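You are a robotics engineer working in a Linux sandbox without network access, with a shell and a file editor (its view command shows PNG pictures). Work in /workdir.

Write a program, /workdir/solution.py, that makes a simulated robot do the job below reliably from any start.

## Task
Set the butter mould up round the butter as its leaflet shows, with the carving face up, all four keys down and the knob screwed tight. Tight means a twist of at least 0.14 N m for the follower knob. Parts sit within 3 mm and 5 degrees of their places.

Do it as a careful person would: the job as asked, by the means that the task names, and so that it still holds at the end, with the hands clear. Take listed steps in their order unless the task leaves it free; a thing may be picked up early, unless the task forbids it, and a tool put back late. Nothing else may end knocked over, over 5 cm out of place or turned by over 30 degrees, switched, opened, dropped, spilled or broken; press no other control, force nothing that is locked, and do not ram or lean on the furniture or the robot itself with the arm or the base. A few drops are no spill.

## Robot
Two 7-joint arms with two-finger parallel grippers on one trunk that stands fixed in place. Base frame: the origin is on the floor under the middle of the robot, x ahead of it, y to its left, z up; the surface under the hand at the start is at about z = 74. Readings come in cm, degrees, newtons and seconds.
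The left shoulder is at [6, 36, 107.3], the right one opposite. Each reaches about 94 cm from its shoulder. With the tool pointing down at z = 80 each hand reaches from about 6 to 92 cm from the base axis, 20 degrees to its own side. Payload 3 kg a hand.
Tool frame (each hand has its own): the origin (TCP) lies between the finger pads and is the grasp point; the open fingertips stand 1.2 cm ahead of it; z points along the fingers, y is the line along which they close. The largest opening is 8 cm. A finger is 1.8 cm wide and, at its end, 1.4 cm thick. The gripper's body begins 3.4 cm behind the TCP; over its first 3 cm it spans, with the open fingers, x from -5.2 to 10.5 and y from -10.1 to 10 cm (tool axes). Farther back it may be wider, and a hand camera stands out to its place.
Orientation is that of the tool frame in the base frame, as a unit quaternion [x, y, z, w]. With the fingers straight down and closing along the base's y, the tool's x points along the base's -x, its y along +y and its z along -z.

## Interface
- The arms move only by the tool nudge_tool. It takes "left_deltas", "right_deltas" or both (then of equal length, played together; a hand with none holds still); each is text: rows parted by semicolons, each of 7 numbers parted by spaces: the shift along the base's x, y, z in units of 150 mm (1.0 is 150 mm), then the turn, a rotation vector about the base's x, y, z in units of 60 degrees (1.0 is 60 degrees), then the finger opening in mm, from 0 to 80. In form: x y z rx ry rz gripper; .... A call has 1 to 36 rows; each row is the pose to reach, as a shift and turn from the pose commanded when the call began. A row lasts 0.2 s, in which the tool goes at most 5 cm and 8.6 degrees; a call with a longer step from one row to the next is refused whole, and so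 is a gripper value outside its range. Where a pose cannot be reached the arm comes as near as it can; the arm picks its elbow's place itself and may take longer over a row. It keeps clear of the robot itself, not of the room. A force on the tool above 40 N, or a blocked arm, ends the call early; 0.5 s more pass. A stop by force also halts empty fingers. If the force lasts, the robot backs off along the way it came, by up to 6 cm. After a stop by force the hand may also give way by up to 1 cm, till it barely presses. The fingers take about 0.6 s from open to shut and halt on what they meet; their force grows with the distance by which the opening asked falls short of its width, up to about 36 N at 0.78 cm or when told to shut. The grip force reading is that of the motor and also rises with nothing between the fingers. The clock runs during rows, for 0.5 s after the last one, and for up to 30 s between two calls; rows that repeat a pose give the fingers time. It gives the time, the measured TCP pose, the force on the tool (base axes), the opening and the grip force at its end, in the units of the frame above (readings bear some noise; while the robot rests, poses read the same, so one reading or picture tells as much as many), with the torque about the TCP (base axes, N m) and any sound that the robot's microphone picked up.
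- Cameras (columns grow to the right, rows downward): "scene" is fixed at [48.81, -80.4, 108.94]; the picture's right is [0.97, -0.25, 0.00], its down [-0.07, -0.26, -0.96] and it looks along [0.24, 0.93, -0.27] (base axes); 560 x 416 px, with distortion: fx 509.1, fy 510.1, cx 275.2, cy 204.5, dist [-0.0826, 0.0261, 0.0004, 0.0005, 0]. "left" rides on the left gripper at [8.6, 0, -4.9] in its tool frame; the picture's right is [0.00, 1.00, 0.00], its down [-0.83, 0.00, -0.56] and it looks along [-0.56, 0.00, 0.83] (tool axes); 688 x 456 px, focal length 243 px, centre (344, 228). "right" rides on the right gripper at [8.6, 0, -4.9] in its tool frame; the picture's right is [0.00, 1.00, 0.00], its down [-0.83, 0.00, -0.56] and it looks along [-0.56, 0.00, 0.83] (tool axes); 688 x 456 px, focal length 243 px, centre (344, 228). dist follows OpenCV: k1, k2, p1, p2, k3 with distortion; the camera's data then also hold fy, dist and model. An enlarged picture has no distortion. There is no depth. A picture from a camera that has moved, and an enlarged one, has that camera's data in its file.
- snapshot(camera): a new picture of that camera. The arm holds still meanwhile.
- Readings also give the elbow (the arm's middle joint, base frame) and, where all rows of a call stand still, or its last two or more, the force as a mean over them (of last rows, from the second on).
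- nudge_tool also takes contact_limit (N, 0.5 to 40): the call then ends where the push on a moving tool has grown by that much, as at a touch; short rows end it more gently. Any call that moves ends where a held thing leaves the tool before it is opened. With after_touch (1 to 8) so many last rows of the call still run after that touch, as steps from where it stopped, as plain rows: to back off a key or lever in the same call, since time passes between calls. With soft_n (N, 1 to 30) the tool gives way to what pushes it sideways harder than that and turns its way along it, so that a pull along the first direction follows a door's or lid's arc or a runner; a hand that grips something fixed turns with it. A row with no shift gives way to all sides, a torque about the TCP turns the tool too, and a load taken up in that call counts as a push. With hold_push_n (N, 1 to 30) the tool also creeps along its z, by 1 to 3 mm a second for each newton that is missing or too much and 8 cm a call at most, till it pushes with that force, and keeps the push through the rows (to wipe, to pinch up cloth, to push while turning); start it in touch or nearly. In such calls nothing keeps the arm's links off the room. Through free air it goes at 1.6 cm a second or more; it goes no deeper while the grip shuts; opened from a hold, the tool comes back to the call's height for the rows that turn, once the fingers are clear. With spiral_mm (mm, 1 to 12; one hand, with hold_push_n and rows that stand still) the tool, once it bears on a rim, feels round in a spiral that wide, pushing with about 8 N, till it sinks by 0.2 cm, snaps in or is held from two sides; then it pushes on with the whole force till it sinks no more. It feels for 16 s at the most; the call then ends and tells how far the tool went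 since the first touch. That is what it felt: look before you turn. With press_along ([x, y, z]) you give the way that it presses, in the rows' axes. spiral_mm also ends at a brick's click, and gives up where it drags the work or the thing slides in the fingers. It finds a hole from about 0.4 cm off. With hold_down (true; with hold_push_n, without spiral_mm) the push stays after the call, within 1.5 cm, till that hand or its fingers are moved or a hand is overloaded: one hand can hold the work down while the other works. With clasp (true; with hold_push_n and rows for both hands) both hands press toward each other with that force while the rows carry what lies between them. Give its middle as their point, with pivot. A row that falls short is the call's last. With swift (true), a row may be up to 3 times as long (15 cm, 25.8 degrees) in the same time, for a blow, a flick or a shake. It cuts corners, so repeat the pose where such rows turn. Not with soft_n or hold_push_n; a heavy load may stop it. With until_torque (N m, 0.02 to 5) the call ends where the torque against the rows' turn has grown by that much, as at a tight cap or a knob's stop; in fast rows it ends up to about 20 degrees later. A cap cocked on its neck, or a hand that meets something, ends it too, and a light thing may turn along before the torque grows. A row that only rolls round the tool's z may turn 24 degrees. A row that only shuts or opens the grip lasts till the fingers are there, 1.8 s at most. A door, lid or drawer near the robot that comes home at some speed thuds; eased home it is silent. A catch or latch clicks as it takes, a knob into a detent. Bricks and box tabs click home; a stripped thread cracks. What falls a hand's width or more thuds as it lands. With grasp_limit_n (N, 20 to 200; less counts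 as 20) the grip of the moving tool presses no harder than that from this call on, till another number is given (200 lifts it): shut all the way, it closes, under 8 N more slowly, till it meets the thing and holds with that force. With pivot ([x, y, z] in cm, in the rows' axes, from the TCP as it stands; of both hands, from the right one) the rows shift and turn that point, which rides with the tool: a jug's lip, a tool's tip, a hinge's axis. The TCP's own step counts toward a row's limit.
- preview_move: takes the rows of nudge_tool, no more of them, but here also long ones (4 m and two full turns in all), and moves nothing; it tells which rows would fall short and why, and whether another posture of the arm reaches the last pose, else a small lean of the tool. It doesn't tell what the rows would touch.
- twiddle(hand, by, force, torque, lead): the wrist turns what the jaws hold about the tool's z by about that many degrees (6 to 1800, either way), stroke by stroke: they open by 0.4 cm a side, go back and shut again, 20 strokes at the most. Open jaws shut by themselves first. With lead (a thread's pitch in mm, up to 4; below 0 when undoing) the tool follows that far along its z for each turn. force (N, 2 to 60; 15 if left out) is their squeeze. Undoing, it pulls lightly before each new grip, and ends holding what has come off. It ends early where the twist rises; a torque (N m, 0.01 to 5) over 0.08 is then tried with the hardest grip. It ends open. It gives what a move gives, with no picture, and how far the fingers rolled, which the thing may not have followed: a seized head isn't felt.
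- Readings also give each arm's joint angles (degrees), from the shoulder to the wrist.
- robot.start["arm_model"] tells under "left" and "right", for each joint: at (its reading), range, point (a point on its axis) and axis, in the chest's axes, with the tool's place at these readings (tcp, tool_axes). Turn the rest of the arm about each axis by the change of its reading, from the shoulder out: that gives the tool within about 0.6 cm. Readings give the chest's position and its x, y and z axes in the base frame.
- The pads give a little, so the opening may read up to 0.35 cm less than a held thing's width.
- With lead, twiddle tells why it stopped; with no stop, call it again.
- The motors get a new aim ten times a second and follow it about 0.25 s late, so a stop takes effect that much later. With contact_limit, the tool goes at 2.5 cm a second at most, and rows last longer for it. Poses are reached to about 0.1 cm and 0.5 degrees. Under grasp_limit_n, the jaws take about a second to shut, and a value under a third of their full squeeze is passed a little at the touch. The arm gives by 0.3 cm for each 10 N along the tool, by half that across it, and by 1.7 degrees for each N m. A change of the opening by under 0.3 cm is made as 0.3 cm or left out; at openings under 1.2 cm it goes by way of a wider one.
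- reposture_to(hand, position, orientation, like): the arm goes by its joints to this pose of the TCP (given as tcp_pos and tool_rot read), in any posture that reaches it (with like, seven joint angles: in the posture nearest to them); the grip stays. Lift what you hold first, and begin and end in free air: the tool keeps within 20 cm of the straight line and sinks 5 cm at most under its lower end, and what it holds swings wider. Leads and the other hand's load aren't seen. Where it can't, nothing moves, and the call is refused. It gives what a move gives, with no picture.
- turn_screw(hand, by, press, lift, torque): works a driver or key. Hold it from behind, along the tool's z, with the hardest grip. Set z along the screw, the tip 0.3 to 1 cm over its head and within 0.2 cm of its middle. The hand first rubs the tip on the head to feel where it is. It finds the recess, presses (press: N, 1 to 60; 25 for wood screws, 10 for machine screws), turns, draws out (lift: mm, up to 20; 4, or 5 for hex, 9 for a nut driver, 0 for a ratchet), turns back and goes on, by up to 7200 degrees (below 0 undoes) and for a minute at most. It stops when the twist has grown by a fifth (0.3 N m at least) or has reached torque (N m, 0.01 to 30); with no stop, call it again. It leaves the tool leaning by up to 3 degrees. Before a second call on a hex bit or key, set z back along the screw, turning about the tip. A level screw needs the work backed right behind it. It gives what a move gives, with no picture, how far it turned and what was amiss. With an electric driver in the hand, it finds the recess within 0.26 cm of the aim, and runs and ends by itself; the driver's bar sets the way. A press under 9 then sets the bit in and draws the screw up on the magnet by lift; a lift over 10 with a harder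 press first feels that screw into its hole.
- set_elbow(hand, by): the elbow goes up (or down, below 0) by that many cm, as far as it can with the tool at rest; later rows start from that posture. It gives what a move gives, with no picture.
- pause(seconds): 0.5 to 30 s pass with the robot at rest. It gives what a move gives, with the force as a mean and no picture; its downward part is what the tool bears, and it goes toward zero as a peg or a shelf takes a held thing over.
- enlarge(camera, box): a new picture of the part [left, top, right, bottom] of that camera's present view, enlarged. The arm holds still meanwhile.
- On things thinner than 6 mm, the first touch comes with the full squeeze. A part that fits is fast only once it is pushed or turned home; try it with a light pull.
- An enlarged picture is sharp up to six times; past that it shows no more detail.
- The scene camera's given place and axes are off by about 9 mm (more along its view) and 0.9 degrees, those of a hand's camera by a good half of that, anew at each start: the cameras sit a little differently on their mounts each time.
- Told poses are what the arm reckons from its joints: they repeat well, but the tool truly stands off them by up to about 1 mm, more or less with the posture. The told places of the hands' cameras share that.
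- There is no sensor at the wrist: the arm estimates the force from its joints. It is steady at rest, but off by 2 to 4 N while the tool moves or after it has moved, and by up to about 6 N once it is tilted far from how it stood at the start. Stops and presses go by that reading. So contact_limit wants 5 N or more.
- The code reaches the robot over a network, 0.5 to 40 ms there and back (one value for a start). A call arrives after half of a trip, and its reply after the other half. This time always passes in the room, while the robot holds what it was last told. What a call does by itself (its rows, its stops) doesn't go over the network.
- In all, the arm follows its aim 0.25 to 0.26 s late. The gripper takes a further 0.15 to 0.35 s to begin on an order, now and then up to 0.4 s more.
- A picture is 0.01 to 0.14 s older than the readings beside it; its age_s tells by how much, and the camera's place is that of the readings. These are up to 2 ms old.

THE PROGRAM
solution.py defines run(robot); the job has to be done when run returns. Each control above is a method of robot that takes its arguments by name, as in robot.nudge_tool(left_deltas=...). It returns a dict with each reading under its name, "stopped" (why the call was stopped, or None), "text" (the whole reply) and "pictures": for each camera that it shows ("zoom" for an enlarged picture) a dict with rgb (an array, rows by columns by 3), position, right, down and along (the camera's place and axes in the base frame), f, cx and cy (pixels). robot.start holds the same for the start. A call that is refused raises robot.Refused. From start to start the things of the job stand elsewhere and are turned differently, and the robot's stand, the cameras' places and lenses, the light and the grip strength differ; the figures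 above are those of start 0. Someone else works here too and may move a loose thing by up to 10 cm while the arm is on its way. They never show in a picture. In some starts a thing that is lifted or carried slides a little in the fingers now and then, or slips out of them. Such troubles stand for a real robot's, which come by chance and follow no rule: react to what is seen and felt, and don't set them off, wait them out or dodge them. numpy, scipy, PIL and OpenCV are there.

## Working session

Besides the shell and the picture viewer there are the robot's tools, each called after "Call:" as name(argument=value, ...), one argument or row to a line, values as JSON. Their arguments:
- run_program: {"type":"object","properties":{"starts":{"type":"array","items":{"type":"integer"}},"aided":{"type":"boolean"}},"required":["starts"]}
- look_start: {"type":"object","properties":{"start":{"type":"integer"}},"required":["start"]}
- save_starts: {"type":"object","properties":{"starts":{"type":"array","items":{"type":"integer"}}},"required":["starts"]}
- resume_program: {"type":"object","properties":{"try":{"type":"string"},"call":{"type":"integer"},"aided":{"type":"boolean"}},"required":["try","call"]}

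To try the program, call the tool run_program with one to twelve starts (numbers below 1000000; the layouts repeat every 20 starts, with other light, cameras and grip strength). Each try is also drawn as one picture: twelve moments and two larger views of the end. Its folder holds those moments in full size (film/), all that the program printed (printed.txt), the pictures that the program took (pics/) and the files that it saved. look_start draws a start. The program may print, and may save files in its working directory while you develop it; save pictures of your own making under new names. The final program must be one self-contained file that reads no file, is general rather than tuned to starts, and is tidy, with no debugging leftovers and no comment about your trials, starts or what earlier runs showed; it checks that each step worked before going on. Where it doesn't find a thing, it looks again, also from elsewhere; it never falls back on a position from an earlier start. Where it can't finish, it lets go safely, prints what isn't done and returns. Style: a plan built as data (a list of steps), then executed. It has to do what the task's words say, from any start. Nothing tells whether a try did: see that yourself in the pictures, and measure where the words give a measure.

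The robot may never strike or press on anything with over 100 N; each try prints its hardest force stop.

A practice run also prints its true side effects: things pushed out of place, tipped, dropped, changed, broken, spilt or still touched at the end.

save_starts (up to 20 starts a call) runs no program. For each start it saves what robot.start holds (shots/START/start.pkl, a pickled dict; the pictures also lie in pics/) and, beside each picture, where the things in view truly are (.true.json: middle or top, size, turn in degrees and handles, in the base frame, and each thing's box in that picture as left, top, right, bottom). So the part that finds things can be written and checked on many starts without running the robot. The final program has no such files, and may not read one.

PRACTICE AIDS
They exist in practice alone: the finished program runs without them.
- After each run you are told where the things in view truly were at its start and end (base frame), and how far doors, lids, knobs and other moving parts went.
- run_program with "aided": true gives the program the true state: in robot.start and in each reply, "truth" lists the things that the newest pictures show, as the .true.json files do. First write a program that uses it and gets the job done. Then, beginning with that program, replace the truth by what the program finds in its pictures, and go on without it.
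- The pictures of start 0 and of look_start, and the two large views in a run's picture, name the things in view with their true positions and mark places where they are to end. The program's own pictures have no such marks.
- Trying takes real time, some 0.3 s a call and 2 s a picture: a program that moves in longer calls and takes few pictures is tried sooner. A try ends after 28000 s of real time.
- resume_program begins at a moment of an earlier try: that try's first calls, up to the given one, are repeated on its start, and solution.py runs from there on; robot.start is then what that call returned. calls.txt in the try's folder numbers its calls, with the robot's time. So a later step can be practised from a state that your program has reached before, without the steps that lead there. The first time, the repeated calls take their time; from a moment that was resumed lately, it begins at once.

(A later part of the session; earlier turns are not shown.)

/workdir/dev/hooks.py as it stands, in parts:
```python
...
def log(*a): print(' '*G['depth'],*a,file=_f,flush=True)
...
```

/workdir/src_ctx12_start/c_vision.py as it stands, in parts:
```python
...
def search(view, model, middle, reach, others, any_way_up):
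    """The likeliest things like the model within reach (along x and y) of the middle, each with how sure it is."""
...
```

```bash
cd /workdir; diff src_ctx12_start/d_arm.py src/d_arm.py; for r in runs/069_start170 runs/070_start161 runs/071_start188 runs/073_start188 runs/074_start188; do echo $r; sed -n '/def squeeze/,/def window/p' $r/solution.py | md5sum; done; sed -n '/def grip(/,/def window/p' runs/071_start188/solution.py
```

```text
runs/069_start170
aca33dd1aa8de1d93ebaf340da43e4cf  -
runs/070_start161
aca33dd1aa8de1d93ebaf340da43e4cf  -
runs/071_start188
87e63e3c047a4ec7c4395a585bd89cc2  -
runs/073_start188
87e63e3c047a4ec7c4395a585bd89cc2  -
runs/074_start188
87e63e3c047a4ec7c4395a585bd89cc2  -
    def grip(self, opening, **options):
        self.opening = float(np.clip(opening, 0, 8))
        self.follow([self.aim], **options)

    def open_if_empty(self):
        if not self.held:
            self.opening = 8.0

    def squeeze(self, opening):
        """Opens, and shuts to that opening by a last step that is the least the jaws make; returns grip forces read in turn."""
        at = self.aim
        self.grip(opening + 1.0, grasp_limit_n=20)
        for self.opening, T in ((opening + LEAST_JAW_STEP, backed(at, 0.2)), (opening, at)):
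            self.follow([T])
            time.sleep(0.8)
        forces = []
        while len(forces) < 4 and min(forces, default=np.inf) > SOFT_GRIP_N - 0.7:
            self.take_in(self.robot.pause(seconds=0.5))
            forces.append(self.grip_force)
        return forces

    def grip_gently(self, width, strength):
        """Shuts on something soft again and again, each time further, until it holds.

        Jaws that are stopped well short of the opening asked may answer with most of their force, so strong ones
        go on by a hair at a time once they touch. Weak ones hold only with a deep squeeze, and go there at once.
        """
        weak, least = strength < WEAK_JAWS_N, width - 0.52
        opening, enough = (width - 0.22, SOFT_GRIP_N) if weak else (width + 0.06, min(SOFT_GRIP_N, 0.12 * strength))
        for _ in range(10 if weak else 120):
            forces = self.squeeze(opening)
            if len(forces) == 4 and np.mean(forces) > enough and np.ptp(forces) < 2.5 and opening < width - 0.03:
                return
            opening = (opening + least) / 2 if weak else max(least, opening - (0.003 if forces[-1] > 0.7 else 0.02))
        raise Trouble("the fingers get no hold")

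    def window(self, points):
def grip(s,o,**k):
    _grip(s,o,**k)
    if G.get('soft') is None: log('grip %s %.2f gap %.2f N %.1f'%(s.name,s.opening,s.gap,s.grip_force))
Hand.grip=grip
#trace(Hand,'grip',post=lambda s,a,r:'%s %.2f gap %.2f N %.1f'%(s.name,s.opening,s.gap,s.readings[s.name+'_grip_force']))
_run=run
def run(robot):
    try: _run(Spy(robot))
    except Exception as e:
        log(traceback.format_exc()); print('EXC',repr(e)[:200])
    flush_view(); log('end, calls',G['calls'],'cpu %.0f'%time.process_time())
_sp=Job.sole_presses
Job.sole_presses=lambda s,slide:(p for p in _sp(s,slide) if p[1]==0)
```

```bash
cd /workdir; for r in runs/06[4-9]* runs/07*; do if [ -f $r/log.txt ]; then grep -h "closings [34][0-9]N" $r/log.txt | awk -v r=${r#runs/} '$2+0>=35{printf "%s %s %s :",r,$2,$3; for(i=NF;i>=4;i--){split($i,a,/[>\/]/); if(a[1]<5.39 && a[1]>5.24) printf " %d/%s", (a[1]-5)*100+0.5,a[3]}; print ""}' | cut -c1-330; fi; done
```

```text
064_start106 43N n9 : 38/0.1 36/0.2 34/2.5 33/4.2
065_start117 39N n23 : 38/1.5 38/2.3 38/1.1 37/2.2 37/1.5 37/1.6 36/2.3 36/1.3 36/1.6 35/1.9 35/1.4 35/2.3 35/2.4 34/3.8
065_start130 36N n41 : 38/1.3 37/2.0 37/0.8 37/2.1 37/1.0 36/1.2 36/2.6 36/2.6 35/2.8 35/0.9 35/1.4 34/1.7 34/2.3 34/1.9 33/1.1 33/1.3 33/2.5 33/1.5 32/2.3 32/1.4 32/1.7 31/1.9 31/2.0 31/1.8 30/2.5 30/1.9 30/2.2 30/2.7 29/2.7 29/2.5 29/2.1 28/2.3 28/2.6 28/2.5 27/2.6 27/4.4
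067_start146 35N n21 : 37/1.1 37/2.1 37/0.4 35/1.7 34/2.5 34/2.0 34/2.3 33/2.0 33/1.8 33/2.7 32/2.4 32/1.6 32/1.9 32/3.4
067_start150 36N n51 : 38/1.7 38/1.1 38/1.5 37/2.8 37/1.2 37/2.2 36/1.8 36/2.9 36/1.4 35/2.7 35/2.6 35/2.8 35/1.4 34/2.5 34/1.3 34/2.5 33/2.5 33/2.0 33/2.8 32/2.6 32/2.2 32/2.5 32/1.7 31/2.8 31/1.9 31/2.2 30/2.6 30/2.2 30/2.3 29/2.6 29/2.7 29/2.0 29/2.6 28/1.7 28/2.6 28/2.7 27/2.0 27/2.5 27/2.7 26/1.7 26/2.4 26/3.0
067_start150 36N n24 : 38/0.5 36/2.1 35/0.9 35/2.1 35/1.1 35/1.1 34/1.7 34/0.9 34/1.9 33/1.7 33/2.1 33/0.5 31/1.7 30/1.1 30/2.1 30/1.6 30/2.2 29/2.6 29/4.2
067_start150 36N n20 : 38/0.0 36/0.3 34/0.3 32/0.6 30/0.0 28/0.7 26/1.9 26/1.0 25/0.7
067_start153 41N n55 : 38/1.1 38/1.9 38/1.7 37/1.8 37/1.5 37/1.4 36/2.6 36/1.8 36/2.2 35/1.8 35/2.3 35/2.2 35/2.4 34/1.8 34/1.7 34/1.3 33/0.2 31/0.0 29/0.0 27/0.1 25/1.0 25/0.0
067_start157 37N n21 : 37/2.1 36/1.3 36/2.4 36/0.7 34/1.7 33/1.6 33/1.8 33/1.9 32/2.1 32/2.0 32/2.5 32/4.0
068_start162 41N n46 : 38/2.4 38/1.9 38/1.5 37/2.3 37/1.4 37/2.2 36/2.3 36/1.1 36/2.1 35/1.5 35/2.8 35/2.4 35/2.0 34/2.2 34/1.8 34/1.3 33/2.2 33/2.5 33/1.4 32/1.3 32/2.8 32/1.3 32/2.8 31/1.5 31/2.3 31/2.4 30/2.3 30/2.9 30/2.2 29/2.6 29/1.9 29/2.2 29/2.4 28/2.2 28/2.6 28/2.1 27/4.2
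068_start167 42N n8 : 38/0.1 36/2.6 35/3.8
069_start170 39N n19 : 38/2.1 38/1.7 38/2.4 37/1.8 37/2.3 37/0.5 35/1.7 34/1.3 34/1.4 34/3.5
069_start173 36N n23 : 37/1.9 37/1.4 36/1.9 36/2.1 36/0.8 35/1.6 35/2.1 35/1.6 34/2.2 34/2.0 34/1.0 33/0.8 33/1.3 33/1.1 33/3.6
069_start176 35N n37 : 38/1.2 38/1.9 38/1.5 37/1.7 37/2.2 37/2.1 36/1.2 36/2.2 36/2.0 35/1.5 35/1.8 35/0.2 33/2.2 33/1.4 32/1.6 32/2.0 32/1.7 31/1.2 31/1.7 31/2.3 30/2.4 30/1.9 30/2.4 30/1.9 29/2.1 29/2.0 29/2.1 28/4.1
069_start178 38N n32 : 38/2.7 38/2.6 38/1.3 37/2.4 37/1.8 37/1.2 36/1.5 36/2.3 36/2.3 35/2.7 35/2.3 35/2.3 35/2.6 34/2.5 34/2.2 34/1.9 33/2.1 33/2.7 33/2.3 32/2.6 32/2.3 32/1.7 32/3.9
070_start161 40N n22 : 37/2.6 36/1.9 36/2.1 36/2.3 35/2.0 35/2.8 35/0.9 34/2.3 34/1.5 34/1.8 33/2.1 33/0.8 33/3.8
070_start169 40N n31 : 38/2.7 38/0.0 36/1.1 36/2.6 35/2.3 35/1.7 35/2.2 35/2.3 34/1.8 34/2.4 34/1.3 33/2.0 33/2.3 33/2.2 32/1.2 32/2.8 32/4.1
070_start187 35N n26 : 38/1.2 38/1.8 38/1.0 37/2.6 37/2.5 37/1.6 36/2.2 36/2.1 36/2.0 35/1.3 35/1.8 35/1.2 35/2.8 34/2.7 34/1.9 34/1.7 33/3.7
071_start161 40N n17 : 38/1.6 38/1.3 38/0.9 37/2.8 37/1.4 37/1.7 36/0.7 34/3.6
071_start185 43N n11 : 38/0.9 37/0.1 35/1.2 35/1.7 35/2.8 35/4.1
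071_start188 42N n10 : 38/0.0 36/0.2 34/1.5 33/1.5 33/4.0
073_start188 42N n25 : 38/0.8 38/1.5 37/0.4 35/1.7 35/1.0 35/1.9 35/2.0 34/0.8 34/0.1 32/0.1 30/0.0 28/0.0 26/0.1
073_start203 43N n11 : 38/0.1 36/2.1 35/2.3 35/0.0 33/0.7 31/4.0
073_start206 41N n20 : 38/2.1 37/1.9 37/2.3 37/1.5 37/1.1 36/2.2 36/1.6 36/1.7 35/1.5 35/2.7 35/2.7 34/1.4 34/2.5 34/1.4 33/3.8
074_start188 42N n31 : 38/0.6 36/0.7 34/0.1 32/0.0 30/0.0 28/0.1 26/0.1
074_start202 36N n39 : 37/1.9 37/2.5 36/0.9 36/2.5 36/2.4 35/3.0 35/2.8 35/0.0 33/0.0 31/0.1 29/0.0 27/0.0 25/0.4
074_start204 37N n15 : 38/2.2 37/0.6 35/1.5 35/1.9 35/1.8 35/1.4 34/2.4 34/0.9 34/2.3 33/3.7
074_start212 43N n27 : 37/0.0 35/2.1 35/0.0 33/0.2 31/0.0 29/0.1 27/0.0 25/0.0
074_start213 42N n29 : 37/0.4 35/1.9 34/2.2 34/2.0 34/0.7 32/2.3 31/0.0 29/0.1 27/0.1 25/0.2
```

```bash
cd /workdir; grep -n "^ >\|!!" runs/074_start212/log.txt | cut -c1-120 | head -40; awk '/> hang_on_tenons side 1/{c++} c==1' runs/074_start212/log.txt | cut -c1-230 | head -36
```

```text
1: > survey call 0 t 0.0
12: > bring_sole_near call 19 t 53.4
16: > fit_part end 0 call 28 t 102.4
34: > fit_part end 1 call 51 t 140.9
53: > fit_part plate 0 call 71 t 174.0
73: > fit_part butter 0 call 99 t 216.4
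94: > hang_on_tenons side 0 call 245 t 452.1
113: > slide_home side 0 call 267 t 489.5
124: > hang_on_tenons side 1 call 284 t 519.4
182:  !! hang_on_tenons the side does not go home
183: > recover call 326 t 576.7
190: > hang_on_tenons side 1 call 333 t 599.3
242:  !! hang_on_tenons the side does not go home
243: > recover call 367 t 648.4
250: > hang_on_tenons side 1 call 374 t 671.4
302:  !! hang_on_tenons the side does not go home
303: > recover call 408 t 717.0
310: > hang_on_tenons side 1 call 415 t 739.8
362:  !! hang_on_tenons the side does not go home
363: > recover call 449 t 787.8
370: > hang_on_tenons side 1 call 456 t 811.1
422:  !! hang_on_tenons the side does not go home
423: > recover call 490 t 860.4
432: > hang_on_tenons side 1 call 503 t 902.8
484:  !! hang_on_tenons the side does not go home
485: > recover call 537 t 952.5
494: > hang_on_tenons side 1 call 550 t 997.1
546:  !! hang_on_tenons the side does not go home
547: > stand_clear call 584 t 1046.2
 > hang_on_tenons side 1 call 284 t 519.4
  choose_pick side@[88.43 29.1  77.96]/-85/t0 [left,G(p[0.   0.   5.55] z[ 0.  0. -1.] y[0. 1. 0.] w1.4 r-12 o4.349999999999994)] J[ 70.43   2.62  48.89 -78.23] 
  confirm v59 True side@[88.4  29.02 78.01]/-85/t0 step[-0.01 -0.02  0.04  0.05 -0.03 -0.06] rac 64/67 sid 112/145 key 57/62 key 54/61 key 53/62 key 55/60 true[ 0.1   0.18 -0.01] 
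  confirm v60 True side@[88.37 29.12 77.97]/-85/t0 step[-0.02  0.08 -0.04 -0.    0.01  0.09] rac 43/46 sid 96/132 key 54/59 key 48/51 key 46/52 key 55/62 true[0.13 0.08 0.03] 
  grip left 0.00 gap 1.40 N 17.3
  grip left 0.00 gap 1.37 N 43.1
  measure_hold v61 tcp[-0.78 -0.03  5.56] lean[ 0.14  0.   -0.99] sid 71/85 true[-0.01  0.9   0.13] 
  measure_hold v62 tcp[-0.73 -0.04  5.52] lean[ 0.13  0.   -0.99] sid 66/81 true[-0.73 -0.12  0.02] 
  confirm v62 True sole@[65.46  0.8  75.42]/8/t0 step[-0.02  0.13  0.03  0.21 -0.05  0.08] sol 35/35 end 92/109 end 88/109 pla 20/41 but 55/68 sid 86/95 true[ 0.14  0.   -0.02] 
  measure off[ 0.    4.68  7.95 -0.43 -0.26  0.18] F[1.6 0.1 1.4] ae[-0.   -0.02 -0.03] 
  measure_hold v63 tcp[-0.74 -0.04  5.54] lean[ 0.13  0.   -0.99] sid 69/81 true[-0.69 -0.09  0.04] 
  confirm v63 True sole@[65.49  0.77 75.41]/8/t0 step[ 0.02 -0.02 -0.01 -0.03  0.08 -0.15] sol 30/33 end 89/95 end 32/42 pla 41/46 but 52/59 sid 47/53 true[ 0.11  0.03 -0.01] 
  measure off[ 0.01  4.8   0.94  0.28 -0.07  0.36] F[0.7 1.2 0.1] ae[ 0.05 -0.05 -0.05] 
  measure_hold v64 tcp[-0.73 -0.04  5.53] lean[ 0.13  0.   -0.99] sid 72/85 true[-0.75 -0.11  0.08] 
  confirm v64 True sole@[65.5   0.79 75.41]/8/t0 step[ 0.02  0.01  0.   -0.01 -0.01  0.08] sol 26/28 end 83/86 end 43/49 pla 37/44 but 44/51 sid 45/50 true[ 0.1   0.01 -0.01] 
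  measure off[-0.02  4.28  0.1  -0.09  0.16 -0.21] F[ 1.2  0.6 -1.1] ae[-0.01  0.1   0.02] 
     * left [63.79  7.76 82.48] F [0.7, 0.1, -0.5] gap 1.37 43.3 ['stopped in row 5 (left hand): touch']
  measure_hold v65 tcp[-0.74 -0.04  5.53] lean[ 0.13  0.   -0.99] sid 73/85 true[-0.71 -0.11  0.05] 
  confirm v65 True sole@[65.51  0.75 75.43]/8/t0 step[ 0.01 -0.04  0.02  0.11  0.    0.1 ] sol 45/55 end 68/71 end 22/39 pla 31/36 but 38/46 sid 49/56 true[ 0.09 -0.05 -0.03] 
  measure off[ 0.04  3.52  0.1   0.02  0.12 -0.18] F[ 0.7  0.1 -0.5] ae[0.01 0.01 0.  ] 
  measure_hold v66 tcp[-0.73 -0.04  5.53] lean[ 0.13  0.   -0.99] sid 71/83 true[-0.71 -0.09  0.05] 
  confirm v66 True sole@[65.48  0.75 75.43]/8/t0 step[-0.03 -0.01 -0.01 -0.09 -0.02  0.1 ] sol 24/28 end 80/83 end 39/44 pla 37/42 but 42/52 sid 48/52 true[ 0.12 -0.05 -0.03] 
  measure off[ 0.    4.1   0.12 -0.17 -0.36 -0.24] F[-1.3  0.3  1.3] ae[-0.06 -0.08  0.02] 
     * left [63.74  7.7  82.5 ] F [2.8, 0.8, -1.4] gap 1.37 42.8 ['stopped in row 6 (left hand): touch']
  measure_hold v67 tcp[-0.74 -0.04  5.54] lean[ 0.13  0.   -0.99] sid 70/81 true[-0.78 -0.17  0.06] 
  confirm v67 True sole@[65.51  0.66 75.43]/9/t0 step[ 0.03 -0.09  0.01  0.02  0.02  0.06] sol 47/55 end 68/71 end 40/44 pla 30/36 but 37/46 sid 49/56 true[ 0.19 -0.06 -0.03] 
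  measure off[0.03 3.58 0.1  0.07 0.18 0.12] F[ 2.8  0.8 -1.4] ae[ 0.02  0.02 -0.02] 
  measure_hold v68 tcp[-0.74 -0.04  5.53] lean[ 0.13  0.   -0.99] sid 71/84 true[-0.7  -0.14 -0.  ] 
  confirm v68 True sole@[65.5   0.62 75.43]/9/t0 step[-0.02 -0.04 -0.   -0.01 -0.01  0.  ] sol 24/28 end 80/83 end 45/50 pla 38/44 but 40/51 sid 45/51 true[ 0.2  -0.02 -0.03] 
  measure off[-0.04  4.2   0.06  0.09  0.15  0.13] F[ 0.8 -1.3 -0.5] ae[-0.04 -0.05 -0.02] 
     * left [63.77  7.67 82.3 ] F [1.4, 2.5, -0.4] gap 1.37 42.8 ['stopped in row 5 (left hand): touch']
  measure_hold v69 tcp[-0.74 -0.04  5.53] lean[ 0.13  0.   -0.99] sid 74/85 true[-0.7  -0.12  0.03] 
  confirm v69 True sole@[65.51  0.65 75.44]/8/t0 step[ 0.01  0.03  0.01  0.18  0.07 -0.07] sol 43/52 end 70/72 end 40/44 pla 16/19 but 34/43 sid 47/54 true[ 0.19 -0.05 -0.04] 
  measure off[ 0.06  3.53 -0.1  -0.08 -0.12  0.04] F[ 1.4  2.5 -0.4] ae[ 0.   -0.01  0.  ] 
  measure_hold v70 tcp[-0.74 -0.04  5.53] lean[ 0.13  0.   -0.99] sid 71/85 true[-0.73 -0.19 -0.01] 
  confirm v70 True sole@[65.53  0.63 75.44]/9/t0 step[ 0.02 -0.03 -0.   -0.22 -0.08  0.15] sol 25/28 end 80/83 end 41/48 pla 31/34 but 42/51 sid 47/52 true[ 0.17 -0.03 -0.04] 
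```

```bash
cd /workdir; export OMP_NUM_THREADS=1 OPENBLAS_NUM_THREADS=1; cat dev/show.py | head -40; python3 dev/show.py 074_start212 61 61r 65 65r
```

```text
# usage: show.py RUN n[b|r][:x0,y0,x1,y1] ...  -> v/show.png  (b: before, r: raw)
exec(open('/workdir/dev/vt.py').read())
import re
specs=[re.match(r'(\d+)([br]?)(?::(.*))?',a).groups() for a in sys.argv[2:]]
vs=load_run(sys.argv[1],[int(s[0]) for s in specs]); ims=[]
for n,m,box_ in specs:
    v=vs[int(n)]; th=[] if m=='r' else v.before if m=='b' else v.after
    sc=1
    if box_: b=[int(x) for x in box_.split(',')]; sc=min(688/(b[2]-b[0]),456/(b[3]-b[1]))
    im=draw(v,th,sc)
    if box_: im=im[int(b[1]*sc):int(b[3]*sc),int(b[0]*sc):int(b[2]*sc)]
    c=np.zeros((456,688,3),np.uint8); im=im[:456,:688]; c[:im.shape[0],:im.shape[1]]=im
    cv2.putText(c,n+m,(5,20),0,0.7,(0,255,255),2); ims.append(c)
while len(ims)%2 and len(ims)>1: ims.append(0*ims[0])
cv2.imwrite('/workdir/v/show.png',np.vstack([np.hstack(ims[i:i+2]) for i in range(0,len(ims),2)]))
```

View /workdir/v/show.png

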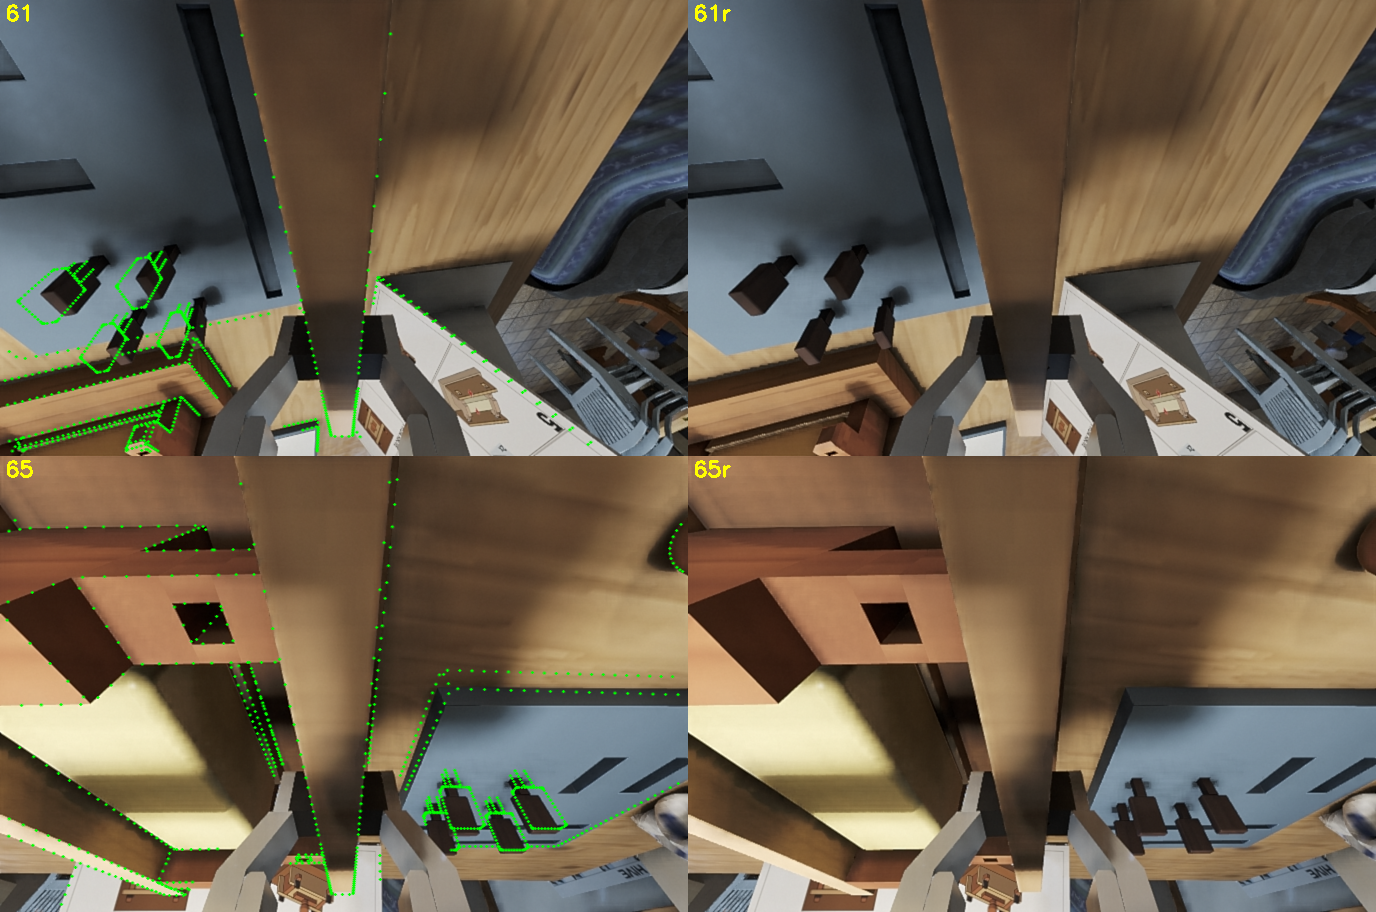

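```bash
cd /workdir; cat src/b_parts.py; sed -n 1,260p src/c_vision.py
```

```text
# ---------------------------------------------------------------- the parts
# Each has its origin in the middle of its foot and its x along the mould's length.

def sole_shape():
    solids = [box(12, 9.2, (0, 1.8)), box(6.98, 3.01, (1.8, 2.5))]
    for s in (-1, 1):
        solids += [box(12, (3.01 * s, 9.2 * s), (1.8, 2.8)), box((8.82 * s, 12 * s), 3.01, (1.8, 2.8))]
    return Shape(solids, 0.6)


def end_shape():
    solids = [Solid(np.vstack([corners(0.9, 3.0, (0.2, 7.4)), corners(0.7, 2.8, (0, 0.2))]))]
    z = (4.4, 6.2)
    for s in (-1, 1):
        solids += [box(0.9, (3.0 * s, 4.47 * s), z), box((0.42 * s, 0.9 * s), (4.47, 5.31), z),
                   box((0.42 * s, 0.9 * s), (-4.47, -5.31), z),
                   Solid(np.vstack([corners(0.9, (5.31 * s, 6.2 * s), z), corners(0.6, (6.2 * s, 6.6 * s), (4.7, 5.9))]))]
    return Shape(solids, 0.35)


def side_shape():
    z = (3.3, 5.3)
    solids = [box(10.8, 0.7, (0, z[0])), box(10.8, 0.7, (z[1], 6.4)), box(6.9, 0.7, z)]
    solids += [box((8.9 * s, 10.8 * s), 0.7, z) for s in (-1, 1)]
    return Shape(solids, 0.5)


def key_shape():
    shaft = Solid(np.vstack([corners(0.4, 0.4, (0.25, 2.8)), corners(0.2, 0.2, (0, 0.25))]))
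    return Shape([shaft, rounded_box(1.1, 0.4, (2.8, 5.6), 0.12)], 0.25)


def plate_shape():
    def leaf(stalk, tip, width):
        a, b = np.r_[stalk, 1.15], np.r_[tip, 1.15]
        aside = width * unit(np.cross(Z, b - a))
        sides = ((0, 0), (0.3, 0.9), (0.62, 0.95), (1, 0), (0.62, -0.95), (0.3, -0.9))
        return np.array([a + (b - a) * u + aside * v for u, v in sides]), Z

    marks = [leaf(0.35 * d, 2.1 * d, 0.4) for d in circle(1, 0, 8)[:, :2]]
    marks += [leaf((s * x, 0), (s * (x + 1.05), t * 1.03), 0.31)
              for x in (2.45, 3.33, 4.2, 5.08) for s in (-1, 1) for t in (-1, 1)]
    return Shape([box(6.89, 2.9, (0, 1.11))], 0.5, marks)


def butter_shape(width=5.4):
    return Shape([rounded_box(6.5, width / 2, (0, 4.2), 0.4)], 0.5)


def follower_shape():
    stud = lathe((0.3, 2.4), (0.3, 3.2), (0.2, 3.3))
    ridge_foot = corners(5.0, 1.1, (1.06, 1.06))[[0, 2, 6, 4]]
    return Shape([box(6.85, 2.9, (0, 1.05)), rounded_box(5.0, 1.1, (0.8, 2.4), 0.15), stud], 0.5, [(ridge_foot, Z)])


def knob_shape():
    foot = lathe((1.1, 0), (1.2, 0.1), (1.2, 1.0), (1.02, 1.6))
    head = lathe((1.02, 1.6), (1.72, 2.3), (1.8, 2.5), (1.78, 3.7), (1.6, 4.05), (1.25, 4.25), (0.5, 4.4))
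    return Shape([foot, head], 0.3, [(circle(0.48, 0, 12), -Z)])


def leaflet_shape():
    return Shape([Solid(np.vstack([corners(21, (0, 0.3), (0, 0.05)), corners(21, (13.4, 13.7), (26.45, 26.5))]))], 1.0)


UPRIGHT = (np.eye(3), 180)
ANY_WAY_UP = [(rot(Y, pitch) @ rot(X, roll), 360) for pitch in range(-66, 67, 22) for roll in range(0, 181, 30)] + [(rot(Y, 90), 360)]


class Kind:
    """What a sort of thing is like: its shape, the hue that sets a patch of it off, and how it may rest.

    A rest is an orientation, and the range of headings (from that one on) over which it looks different.
    """

    def __init__(self, shape, hue, contrast, patch=None, rests=(UPRIGHT,)):
        self.shape, self.hue, self.contrast, self.rests = shape, hue, contrast, rests
        self.patch = shape.corners if patch is None else patch


KINDS = {
    "sole": Kind(sole_shape(), "red", 0.08),
    "rack": Kind(Shape([box(12.5, 14.5, (0, 1.8))], 0.8), "blue", 0.3),
    "board": Kind(Shape([box(9, 14.5, (0, 1.2))], 0.8), "blue", 0.3),
    "leaflet": Kind(leaflet_shape(), "white", 0.25, corners(21, (0, 2), (0, 4)), [(rot(Z, -130), 80)]),
    "end": Kind(end_shape(), "red", 0.15, corners(0.9, 3, (0, 7.4)), [UPRIGHT, (rot(Y, 90), 360)]),
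    "side": Kind(side_shape(), "red", 0.15, rests=[UPRIGHT, (rot(X, 90), 360)]),
    "key": Kind(key_shape(), "dark brown", 0.6, corners(1.1, 0.4, (2.8, 5.6)), [UPRIGHT, (rot(X, 90), 360), (rot(Y, 82), 360)]),
    "plate": Kind(plate_shape(), "dark", 0.25, corners(6, 1, 1.15 + np.array([0, 0.01]))),
    "butter": Kind(butter_shape(), "yellow", 0.2),
    "follower": Kind(follower_shape(), "red", 0.12, corners(5, 1.1, (1.05, 2.4))),
    "knob": Kind(knob_shape(), "red", 0.15, rests=[(np.eye(3), 1), (rot(X, 85), 360), (rot(X, 180), 1)]),
}

FITTINGS = ("sole", "rack", "board", "leaflet")

# Where the parts stand in their rack, and where they belong on the sole.
RACK_SLOTS = {"end": [flat(x, -5.5, 0.8) for x in (-3, -9)],
              "side": [flat(0, y, 0.8) for y in (6.5, 12)],
              "key": [flat(x, y, 0.4) for y in (-5, 0) for x in (9.5, 3.5)]}
PLACES = {"end": [flat(x, 0, 1.8) for x in (-7.9, 7.9)],
          "plate": [flat(0, 0, 2.5)],
          "butter": [flat(0, 0, 3.7)],
          "side": [flat(0, y, 2.8) for y in (-3.72, 3.72)],
          "key": [flat(x, y, 5.2) for x in (-7.9, 7.9) for y in (-4.89, 4.89)],
          "follower": [flat(0, 0, 7.9)],
          "knob": [flat(0, 0, 10.5)]}

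# How far a part may shift and turn in its seat, along and about its own axes.
PLAY = {"end": ((0.03, 0.03, 0.01), (0.1, 1.5, 0.3)),
        "plate": ((0.07, 0.07, 0.01), (0.05, 0.05, 0.7)),
        "butter": ((0.12, 0.12, 0.02), (0.05, 0.05, 1.0)),
        "side": ((0.12, 0.06, 0.01), (1.0, 0.05, 0.3)),
        "key": ((0.1, 0.1, 0.02), (4.0, 4.0, 2.0)),
        "follower": ((0.1, 0.1, 0.04), (0.2, 0.2, 1.0)),
        "knob": ((0.12, 0.12, 0.05), (0.5, 0.5, 0.01))}


class Thing:
    def __init__(self, kind, T):
        self.kind, self.shape, self.T = kind, KINDS[kind].shape, T
        self.riders, self.seat = [], None

    def carry(self, part, seat):
        """Makes a rider of the part: one that sits in this thing, near the seat (a pose in this thing's frame)."""
        part.seat = seat
        if part not in self.riders:
            self.riders.append(part)

    def move_to(self, T):
        for rider in self.riders:
            rider.T = T @ inv(self.T) @ rider.T
        self.T = T

    def copy_at(self, T):
        copy = Thing(self.kind, self.T)
        for rider in self.riders:
            copy.carry(Thing(rider.kind, rider.T), rider.seat)
        copy.move_to(T)
        return copy

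    def shape_with_riders(self):
        return Shape([Solid(apply(inv(self.T) @ t.T, s.corners)) for t in [self] + self.riders for s in t.shape.solids], 0.8)

    @property
    def p(self):
        return self.T[:3, 3]

    @property
    def centre(self):
        return apply(self.T, self.shape.centre)


def bodies(things):
    return [(t.shape, t.T) for t in things]


# ---------------------------------------------------------------- the gripper, in its tool frame

FINGER = Shape([Solid(np.vstack([corners(0.9, (0, 1.5), (-0.7, 0.9)), corners(0.6, (0, 1.5), (0.9, 1.2))])),
                Solid(np.vstack([corners(0.9, (0.9, 1.5), (-0.8, -0.7)), corners(1.1, (1.6, 2.7), (-3.0, -2.5))])),
                box(1.1, (0.2, 2.7), (-3.5, -2.9))], 0.5)
PALM = Shape([box(2.4, 10.2, (-12, -3.4)), box((-5.2, -2.4), 1.8, (-8.8, -4.8)), lathe((5, -26), (5, -10.5))], 0.8)
CAMERA = Shape([Solid([(x, y, z) for y in (-1.5, 1.5) for x, z in ((9.6, -4.2), (11.5, -7.2), (7.2, -5.8), (3, -11))])], 0.8)


def fingers(tool, gap):
    return [(FINGER, tool @ pose((0, s * gap / 2, 0), rot(Z, 90 - 90 * s))) for s in (1, -1)]


def gripper(tool, gap):
    return fingers(tool, gap) + [(PALM, tool), (CAMERA, tool)]


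# ---------------------------------------------------------------- seeing

COARSE, FINE = (0.8, 0.5, 0.25, 0.1, 0.05), (0.3, 0.15, 0.08, 0.05)
SURE, PLAINLY_THERE = 0.68, 0.82
GAMMA = 2.2


class Mount:
    """How a hand's camera truly sits, as a correction to its told pose (in the camera's axes)."""

    def __init__(self):
        self.error, self.known = np.zeros(6), False


class View:
    """One picture of a hand's camera; the blockers are the robot's own parts that may be in it."""

    def __init__(self, picture, mount, blockers):
        axes = Rotation.from_matrix(np.array([picture[k] for k in ("right", "down", "along")]).T).as_matrix()
        self.told = pose(picture["position"], axes)
        self.f, self.middle = picture["f"], np.array([picture["cx"], picture["cy"]]) - 0.5
        self.rgb = np.asarray(picture["rgb"])[..., :3]
        self.smooth = cv2.GaussianBlur(self.rgb.astype(np.float32), (0, 0), 0.8)
        self.mount, self.blockers = mount, blockers
        self.error = np.zeros(6)

    @property
    def T(self):
        return self.told @ moved(np.eye(4), self.mount.error + self.error)

    @property
    def eye(self):
        return self.T[:3, 3]

    def project(self, points):
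        q = apply(inv(self.T), points)
        return q[..., :2] / np.maximum(q[..., 2:], 0.1) * self.f + self.middle

    def shows(self, points, others=(), margin=4):
        """Which points are in the picture and behind neither the fingers nor the other things."""
        pixels = self.project(points)
        seen = np.all((pixels > margin) & (pixels < np.array(self.rgb.shape[1::-1]) - 1 - margin), axis=1)
        for blockers, grown in ((bodies(others), 0.0), (self.blockers, 0.15)):
            for shape, T in blockers:
                seen[seen] = ~shape.hides(apply(inv(T), self.eye), apply(inv(T), points[seen]), grown)
        return seen

    def edge_points(self, thing, others=()):
        index = thing.shape.outline(apply(inv(thing.T), self.eye))
        return index[self.shows(apply(thing.T, thing.shape.points[index]), [t for t in others if t is not thing])]

    def mean_hue(self, name, points):
        """Not a number where too few of the points show."""
        u, v = self.project(points[self.shows(points)]).round().astype(int).T
        return hue_of(self.smooth[v, u], name).mean() if len(u) > 3 else np.nan

    def across(self, points, tangents):
        """Pixels of edge points, and the unit normals of their edges in the picture."""
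        pixels = self.project(points)
        along = unit(self.project(points + 0.01 * tangents) - pixels)
        return pixels, along[..., ::-1] * [-1, 1]

    def edge_strength(self, pixels, normals, reach):
        """Offsets along the normals, how much of an edge lies at each (0 to 1), and how steeply the light changes there."""
        offsets = np.arange(-reach - 1, reach + 1.01, 0.5)
        line = pixels[:, None] + offsets[:, None] * normals[:, None]
        colours = 0
        for aside in (-2.0, 0.0, 2.0):
            at = (line + aside * (normals[:, ::-1] * [1, -1])[:, None]).astype(np.float32)
            colours = colours + cv2.remap(self.smooth, at[..., 0], at[..., 1], cv2.INTER_LINEAR,
                                          borderMode=cv2.BORDER_REPLICATE) / 3
        level = cv2.blur(colours, (13, 1))[:, 1:-1] + 12
        strength = np.linalg.norm(contrast((colours[:, 2:] - colours[:, :-2]) / level), axis=-1)
        return offsets[1:-1], strength, strength * level.mean(-1) * (colours[:, 1:-1].mean(-1) + 1) ** (GAMMA - 1)


def contrast(change):
    """Relative changes of red, green and blue as one of brightness and two of hue, which count more."""
    return change @ np.array([[0.4, 2.0, 0.0], [0.4, -2.0, -1.0], [0.2, 0.0, 1.0]], np.float32)


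def match_edges(view, thing, index, tolerance):
    """For each edge point the likeliest edge of the picture: its pixel, normal and weight."""
    points = apply(thing.T, thing.shape.points[index])
    pixels, normals = view.across(points, thing.shape.tangents[index] @ thing.T[:3, :3].T)
    scale = view.f / np.linalg.norm(points - view.eye, axis=1)
    sigma = np.maximum(tolerance * scale, 1.2)
    offsets, strength, steepness = view.edge_strength(pixels, normals, min(40, np.ceil(2.5 * sigma.max())))
    before, here, after = strength[:, :-2], strength[:, 1:-1], strength[:, 2:]
    merit = (here >= before) * (here > after) * here ** 2 / (here ** 2 + 0.05 ** 2) * here ** 0.25
    merit = merit * np.exp(-0.5 * (offsets[1:-1] / sigma[:, None]) ** 2)
    k = (np.arange(len(index)), merit.argmax(1))
    a, b, c = [np.log(steepness[k[0], k[1] + i] + 1e-9) for i in range(3)]
    offset = offsets[1:-1][k[1]] + np.clip(0.25 * (a - c) / np.minimum(a - 2 * b + c, -1e-9), -1, 1)
    weight = here[k] ** 2 / (here[k] ** 2 + 0.04 ** 2) * (merit[k] > 0.01)
    return pixels + offset[:, None] * normals, normals, weight * thing.shape.weights[index], sigma


class Prior:
    """What is known of a thing's pose before a fit: its spread along and about the given axes."""

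    def __init__(self, T, shift, turn, axes=np.eye(3)):
        self.T = T
        frame = np.kron(np.eye(2), axes)
        self.information = frame @ np.diag(np.r_[np.broadcast_to(shift, 3), np.broadcast_to(turn, 3)] ** -2.0) @ frame.T


def on_table(thing, spread, slack=1.0):
    """The prior of a thing that lies flat on the table; the slack allows for a camera that is not calibrated."""
    return Prior(flat(*thing.p[:2], TABLE, yaw_of(thing.T)), (spread, spread, 0.08 * slack), (0.15 * slack, 0.15 * slack, 8 * spread))


def loosely_at(thing, shift, turn):
    """The prior of a part; the knob is round, so that no picture tells how it is turned about its axis."""
    return Prior(thing.T, shift, (turn, turn, 0.01 if thing.kind == "knob" else turn), thing.T[:3, :3])


def seated(rider, carrier):
    seat = carrier.T @ rider.seat
    return Prior(seat, *PLAY[rider.kind], seat[:3, :3])


def fit(views, priors, others=(), tolerances=FINE, calibrate=False):
    """Moves the things (the keys of priors, with their riders) until their edges lie on those of the pictures.

    With several views each may shift by the arm's error; with calibrate the cameras' mounts are fitted too.
    Once those are known, the riders may move within their play.
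    Returns for each thing and rider how many of its visible edge points were found, and their number.
    """
    carriers = {t: carrier for carrier in priors for t in [carrier] + carrier.riders}
    scene = list(carriers) + [t for t in others if t not in carriers]
    spreads = {v: np.repeat([0.04, 0.06], 3) for v in views if len(views) > 1}
    spreads.update({v.mount: np.repeat([0.5, 0.6], 3) for v in views if calibrate})
    for stage, tolerance in enumerate(tolerances):
        playing = [t for t in carriers if t not in priors and views[0].mount.known and tolerance <= 0.5]
        if stage % 2 == 0:
            visible = {(v, t): v.edge_points(t, scene) for v in views for t in carriers}
        for _ in range(2):
            matches = [(v, t, i) + match_edges(v, t, i, tolerance) for (v, t), i in visible.items() if len(i)]
            for _ in range(3):
                support = fit_step(matches, carriers, {t: seated(t, carriers[t]) for t in playing} | priors, spreads)
    return support


def fit_step(matches, carriers, priors, spreads):
    slot = {x: slice(6 * i, 6 * i + 6) for i, x in enumerate(list(priors) + list(spreads))}
    H, g = np.zeros((6 * len(slot),) * 2), np.zeros(6 * len(slot))
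    support = {t: np.zeros(2) for t in carriers}
    for view, thing, index, pixels, normals, weight, sigma in matches:
        T = view.T
        points = apply(thing.T, thing.shape.points[index])
        q = apply(inv(T), points)
        miss = np.sum((pixels - view.project(points)) * normals, 1)
        pull = np.c_[normals, -np.sum(normals * q[:, :2], 1) / q[:, 2]] * view.f / q[:, 2:]
        push = pull @ T[:3, :3].T
        J = np.zeros((len(index), len(g)))
        for x in (thing, carriers[thing]):
            if x in slot:
                J[:, slot[x]] = np.c_[push, np.radians(np.cross(points - x.p, push))]
        for x in (view, view.mount):
            if x in slot:
                J[:, slot[x]] = -np.c_[pull, np.radians(np.cross(q, pull))]
        w = weight / (1 + (miss / (0.6 * sigma)) ** 2) ** 2 / np.maximum(sigma, 1.5) ** 2
        H += J.T @ (J * w[:, None])
        g += J.T @ (w * miss)
        support[thing] += np.sum(weight * (np.abs(miss) < 0.9 * sigma)), thing.shape.weights[index].sum()
    for thing, prior in priors.items():
        H[slot[thing], slot[thing]] += prior.information
        g[slot[thing]] += prior.information @ step_between(thing.T, prior.T)
    for x, spread in spreads.items():
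        H[slot[x], slot[x]] += np.diag(spread ** -2.0)
        g[slot[x]] -= x.error / spread ** 2
    step = np.linalg.solve(H, g)
    for thing in priors:
        thing.move_to(moved(thing.T, step[slot[thing]]))
    for x in spreads:
        x.error = x.error + step[slot[x]]
    return support


def share_found(*supports):
    """The share of the visible edges that were found; too few of them count against it.

    Of several things the worst are left out, up to a third of the edges, since they may be off their places.
    """
    supports = np.array(sorted(supports, key=lambda support: support[0] / max(support[1], 1e-6)))
    hits, count = supports[np.cumsum(supports[:, 1]) >= supports[:, 1].sum() / 3].sum(0)
    return hits / max(count, 20.0)


def hue_of(rgb, name):
    r, g, b = np.moveaxis(np.log(rgb + 4), -1, 0)
    blue = np.clip(b - r, -0.3, 0.2)
    return {"red": r - g - 0.6 * (g - b), "yellow": g - b - 1.6 * np.maximum(r - g, 0), "blue": blue,
            "dark": -g, "dark brown": -g - 2 * blue, "white": np.minimum(r, b)}[name]


def onto_level(points, eye, z):
    """Where the rays from the eye through the points meet the level z."""
    return eye + (points - eye) * ((z - eye[2]) / np.minimum(points[..., 2:] - eye[2], -0.1))


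def patch_probes(kind, T, eye):
    """Points that the eye sees within the thing's coloured patch, and points just around it."""
    patch = apply(T, KINDS[kind].patch)
    ring = onto_level(patch, eye, patch[:, 2].mean())
    ring = ring[ConvexHull(ring[:, :2], qhull_options="QJ").vertices]
    ring = np.vstack([ring, ring[:1]])
    run = np.r_[0, np.cumsum(np.linalg.norm(np.diff(ring, axis=0), axis=1))]
    ring = np.array([np.interp(np.linspace(0, run[-1], 16, endpoint=False), run, c) for c in ring.T]).T
    outward = unit(np.cross(np.roll(ring, -1, 0) - np.roll(ring, 1, 0), Z))
    return ring + (ring.mean(0) - ring) * np.tile([0.3, 0.6], 8)[:, None], ring + 0.8 * outward


def hue_merit(picture, kind, T):
    """From -1 to 1: how well the hue of a thing that lies so stands out from what is around it.

    A side and the back of the plate are coloured like the table; they only must not be blue.
    """
    inside, around = patch_probes(kind, T, picture.eye)
    if kind == "side" or kind == "plate" and tilt_of(T) > 60:
        return np.clip(-picture.mean_hue("blue", inside) / 0.3, -1, 0.85)
    hue = KINDS[kind].hue
    return np.clip((picture.mean_hue(hue, inside) - picture.mean_hue(hue, around)) / KINDS[kind].contrast, -1, 1)


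class Overhead:
    """A view redrawn as a map of a part of the table, in which a shape can be slid about."""

    CELL, STRIDE, MARGIN, DIRECTIONS = 0.2, 0.4, 16.0, 12

    def __init__(self, view, middle, reach, known):
        self.view, self.eye, self.middle = view, view.eye, np.r_[middle[:2], TABLE]
        self.shifts = [np.arange(-r, r + 0.01, self.STRIDE) for r in reach]
        self.half = np.add(reach, self.MARGIN)
        xs, ys = [np.arange(-half, half, self.CELL) for half in self.half]
        grid = self.middle + xs[:, None, None] * X + ys[None, :, None] * Y
        pixels = view.project(grid).astype(np.float32)
        detail = max(0.8, 0.4 * self.CELL * view.f / size(self.middle - self.eye))
        picture = cv2.GaussianBlur(view.rgb.astype(np.float32), (0, 0), detail)
        self.rgb = cv2.remap(picture, pixels[..., 0], pixels[..., 1], cv2.INTER_LINEAR, borderMode=cv2.BORDER_REPLICATE)
        coarse = grid[::3, ::3]
        seen = view.shows(coarse.reshape(-1, 3)).reshape(coarse.shape[:2])
        self.seen = seen.repeat(3, 0).repeat(3, 1)[:len(xs), :len(ys)]
        level = cv2.blur(self.rgb, (5, 5)) + 12
        dx, dy = [contrast(np.gradient(self.rgb, axis=k) / level) for k in (0, 1)]
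        angles = np.arange(self.DIRECTIONS) * np.pi / self.DIRECTIONS
        change = np.array([np.linalg.norm(dx * float(np.cos(a)) + dy * float(np.sin(a)), axis=-1) for a in angles])
        change = np.maximum(change - 1.5 * np.roll(change, self.DIRECTIONS // 2, 0), 0)
        edges = np.array([cv2.blur(cv2.dilate(c / (c + 0.05), np.ones((3, 3))), (3, 3)) for c in change])
        self.edges = np.where(self.seen & ~self.explained(known), edges, 0.2).astype(np.float32)
        self.hues = {}

    def cells(self, points, k, shifts):
        """The map's rows (k = 0) or columns in which the points show, for each of their shifts along that axis."""
        scale = (TABLE - self.eye[2]) / np.minimum(points[:, 2:] - self.eye[2], -0.1)
        at = self.eye[k] + (points[:, k:k + 1] + shifts - self.eye[k]) * scale - self.middle[k] + self.half[k]
        return np.clip(at / self.CELL + 0.5, 0, self.seen.shape[k] - 1).astype(int)
```

```bash
cd /workdir; cat > v/slides.py <<'E'
import glob,re,numpy as np
num=lambda s:np.array([float(x) for x in s.split()])
for r in sorted(glob.glob('runs/0[5-7]*')):
    try: L=open(r+'/log.txt').read().split('\n')
    except: continue
    prev=None; g=None
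    for l in L:
        m=re.search(r'choose_pick (\w+)@.*G\(p\[(.*?)\] z\[(.*?)\].* r(-?\d+)',l)
        if m: prev=(num(m[2]),num(m[3])); kind=m[1]; roll=m[4]; first=True; continue
        if '> pass_on' in l: prev=None
        m=re.search(r'measure_hold (v\d+) tcp\[(.*?)\] lean\[(.*?)\] (\w+) (\d+/\d+).*true\[(.*?)\]',l)
        if m and prev is not None:
            p,z=num(m[2]),num(m[3]); t=num(m[6])
            d=p-prev[0]; a=np.degrees(np.arccos(min(1,z@prev[1]/np.linalg.norm(z)/np.linalg.norm(prev[1]))))
            if kind=='side' and (np.linalg.norm(d)>0.3 or a>3.5): print(r[5:],kind,'r',roll,'first' if first else 'later',m[1],np.round(d,2),'%.0f'%a,z,m[5],'true',t)
            prev=(p,z); first=False
E
python3 v/slides.py | head -40
```

```text
053_start92 side r 0 later v57 [0.1  0.   1.24] 0 [ 0. -0. -1.] 61/65 true [0.17 0.07 0.09]
053_start92 side r -8 later v70 [0.01 0.   1.22] 10 [-0. -0. -1.] 63/66 true [0.11 0.1  0.07]
054_start89 side r 0 later v53 [-0.01  0.01  1.31] 1 [ 0.   -0.01 -1.  ] 63/66 true [-0.06 -0.02  0.08]
054_start89 side r -12 later v66 [-0.01 -0.01  1.25] 1 [-0.01 -0.   -1.  ] 56/61 true [-0.07  0.08  0.04]
054_start91 side r -4 later v65 [0.06 0.01 1.15] 1 [-0.   -0.01 -1.  ] 57/61 true [-0.03  0.07  0.01]
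054_start91 side r -20 later v78 [ 0.02 -0.01  1.25] 1 [ 0.    0.01 -1.  ] 62/65 true [ 0.02  0.11 -0.07]
054_start94 side r 0 later v53 [0.   0.02 1.1 ] 1 [-0.   -0.02 -1.  ] 76/78 true [ 0.03  0.02 -0.  ]
054_start94 side r -12 later v66 [0.02 0.   1.28] 1 [-0.   -0.02 -1.  ] 96/101 true [ 0.09 -0.02  0.09]
054_start96 side r 0 later v53 [0.09 0.01 1.12] 1 [ 0.01 -0.01 -1.  ] 61/64 true [ 0.09 -0.05  0.04]
054_start96 side r -4 later v70 [ 0.11 -0.01  1.08] 1 [-0. -0. -1.] 64/70 true [0.07 0.02 0.06]
063_start100 side r 0 later v62 [0.15 0.05 1.18] 1 [ 0. -0. -1.] 61/64 true [-0.14  0.2   0.06]
063_start100 side r 0 later v79 [0.11 0.05 1.08] 1 [-0.01  0.   -1.  ] 61/66 true [-0.2  -0.04  0.04]
063_start103 side r 0 later v53 [0.07 0.01 1.18] 1 [-0.01 -0.01 -1.  ] 57/59 true [-0.12 -0.    0.01]
063_start103 side r 0 later v66 [ 0.07 -0.01  1.11] 1 [-0.01 -0.   -1.  ] 56/60 true [-0.13 -0.    0.08]
063_start104 side r 0 later v55 [-0.03  0.02  1.19] 1 [ 0.   -0.01 -1.  ] 63/65 true [0.02 0.17 0.01]
063_start104 side r 0 later v68 [0.12 0.01 1.01] 1 [-0.   -0.01 -1.  ] 64/66 true [0.05 0.1  0.01]
063_start105 side r 0 later v55 [-0.08  0.05  1.22] 1 [ 0.01 -0.01 -1.  ] 62/64 true [-0.07 -0.02  0.07]
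063_start105 side r 0 later v68 [0.22 0.01 1.21] 1 [-0.01  0.02 -1.  ] 59/62 true [-0.06  0.02  0.06]
063_start42 side r 0 later v78 [0.04 0.03 1.29] 0 [-0. -0. -1.] 67/70 true [ 0.01  0.14 -0.02]
063_start42 side r 0 later v91 [0.02 0.02 1.11] 1 [ 0.01 -0.   -1.  ] 65/71 true [-0.03 -0.1  -0.  ]
064_start106 side r 0 later v71 [-0.15  0.    1.1 ] 1 [ 0.  0. -1.] 63/65 true [ 0.12 -0.07 -0.03]
064_start106 side r 0 later v84 [0.   0.01 1.11] 1 [ 0.   -0.01 -1.  ] 63/65 true [ 0.1  -0.14  0.  ]
064_start110 side r 0 later v76 [-0.03 -0.01  1.37] 0 [ 0.  0. -1.] 59/63 true [-0.07 -0.05  0.05]
064_start110 side r 0 later v96 [-0.06  0.02  1.23] 1 [-0.01 -0.01 -1.  ] 60/63 true [0.06 0.04 0.  ]
064_start121 side r 0 later v78 [-0.08  0.04  1.18] 1 [-0.   -0.01 -1.  ] 65/68 true [-0.1   0.13  0.  ]
064_start121 side r 0 later v91 [0.14 0.01 1.11] 1 [ 0.    0.01 -1.  ] 63/68 true [-0.03  0.01  0.05]
065_start113 side r 0 later v53 [-0.05  0.    1.11] 0 [ 0. -0. -1.] 52/53 true [ 0.12 -0.08  0.02]
065_start113 side r 0 later v70 [-0.01 -0.01  1.14] 1 [ 0.    0.01 -1.  ] 59/62 true [ 0.11 -0.15  0.01]
065_start115 side r 0 later v67 [ 0.   -0.    1.09] 0 [ 0.  0. -1.] 58/63 true [-0.05 -0.02  0.06]
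065_start115 side r 0 later v80 [ 0.   -0.01  1.13] 1 [-0.    0.01 -1.  ] 60/67 true [ 0.07 -0.05  0.03]
065_start117 side r 0 later v53 [0.02 0.06 1.24] 1 [-0.   -0.01 -1.  ] 55/58 true [-0.08 -0.07  0.03]
065_start117 side r 0 later v66 [0.07 0.05 1.21] 1 [-0.01  0.01 -1.  ] 59/63 true [-0.14 -0.08  0.04]
065_start118 side r 0 later v56 [-0.09  0.    1.18] 1 [ 0.01 -0.01 -1.  ] 60/65 true [-0.07  0.02  0.05]
065_start118 side r 0 later v69 [0.06 0.   1.07] 1 [-0.01  0.   -1.  ] 63/67 true [ 0.02 -0.05 -0.  ]
065_start119 side r 0 later v65 [-0.18 -0.01  1.2 ] 1 [ 0.01  0.   -1.  ] 62/64 true [-0.14  0.1   0.19]
065_start119 side r 0 later v78 [-0.08 -0.02  1.17] 1 [ 0.01 -0.   -1.  ] 65/69 true [-0.08  0.07  0.16]
065_start126 side r 0 later v57 [-0.17  0.01  1.27] 1 [ 0.   -0.01 -1.  ] 64/67 true [-0.2   0.01  0.03]
065_start126 side r 0 later v70 [0.   0.   1.17] 1 [-0. -0. -1.] 66/68 true [-0.13  0.05  0.08]
065_start128 side r 0 later v55 [-0.06  0.04  1.17] 1 [-0.   -0.01 -1.  ] 66/67 true [-0.   -0.05  0.01]
065_start128 side r 0 later v68 [0.07 0.02 1.23] 1 [ 0.  0. -1.] 64/66 true [-0.06  0.04  0.09]
```

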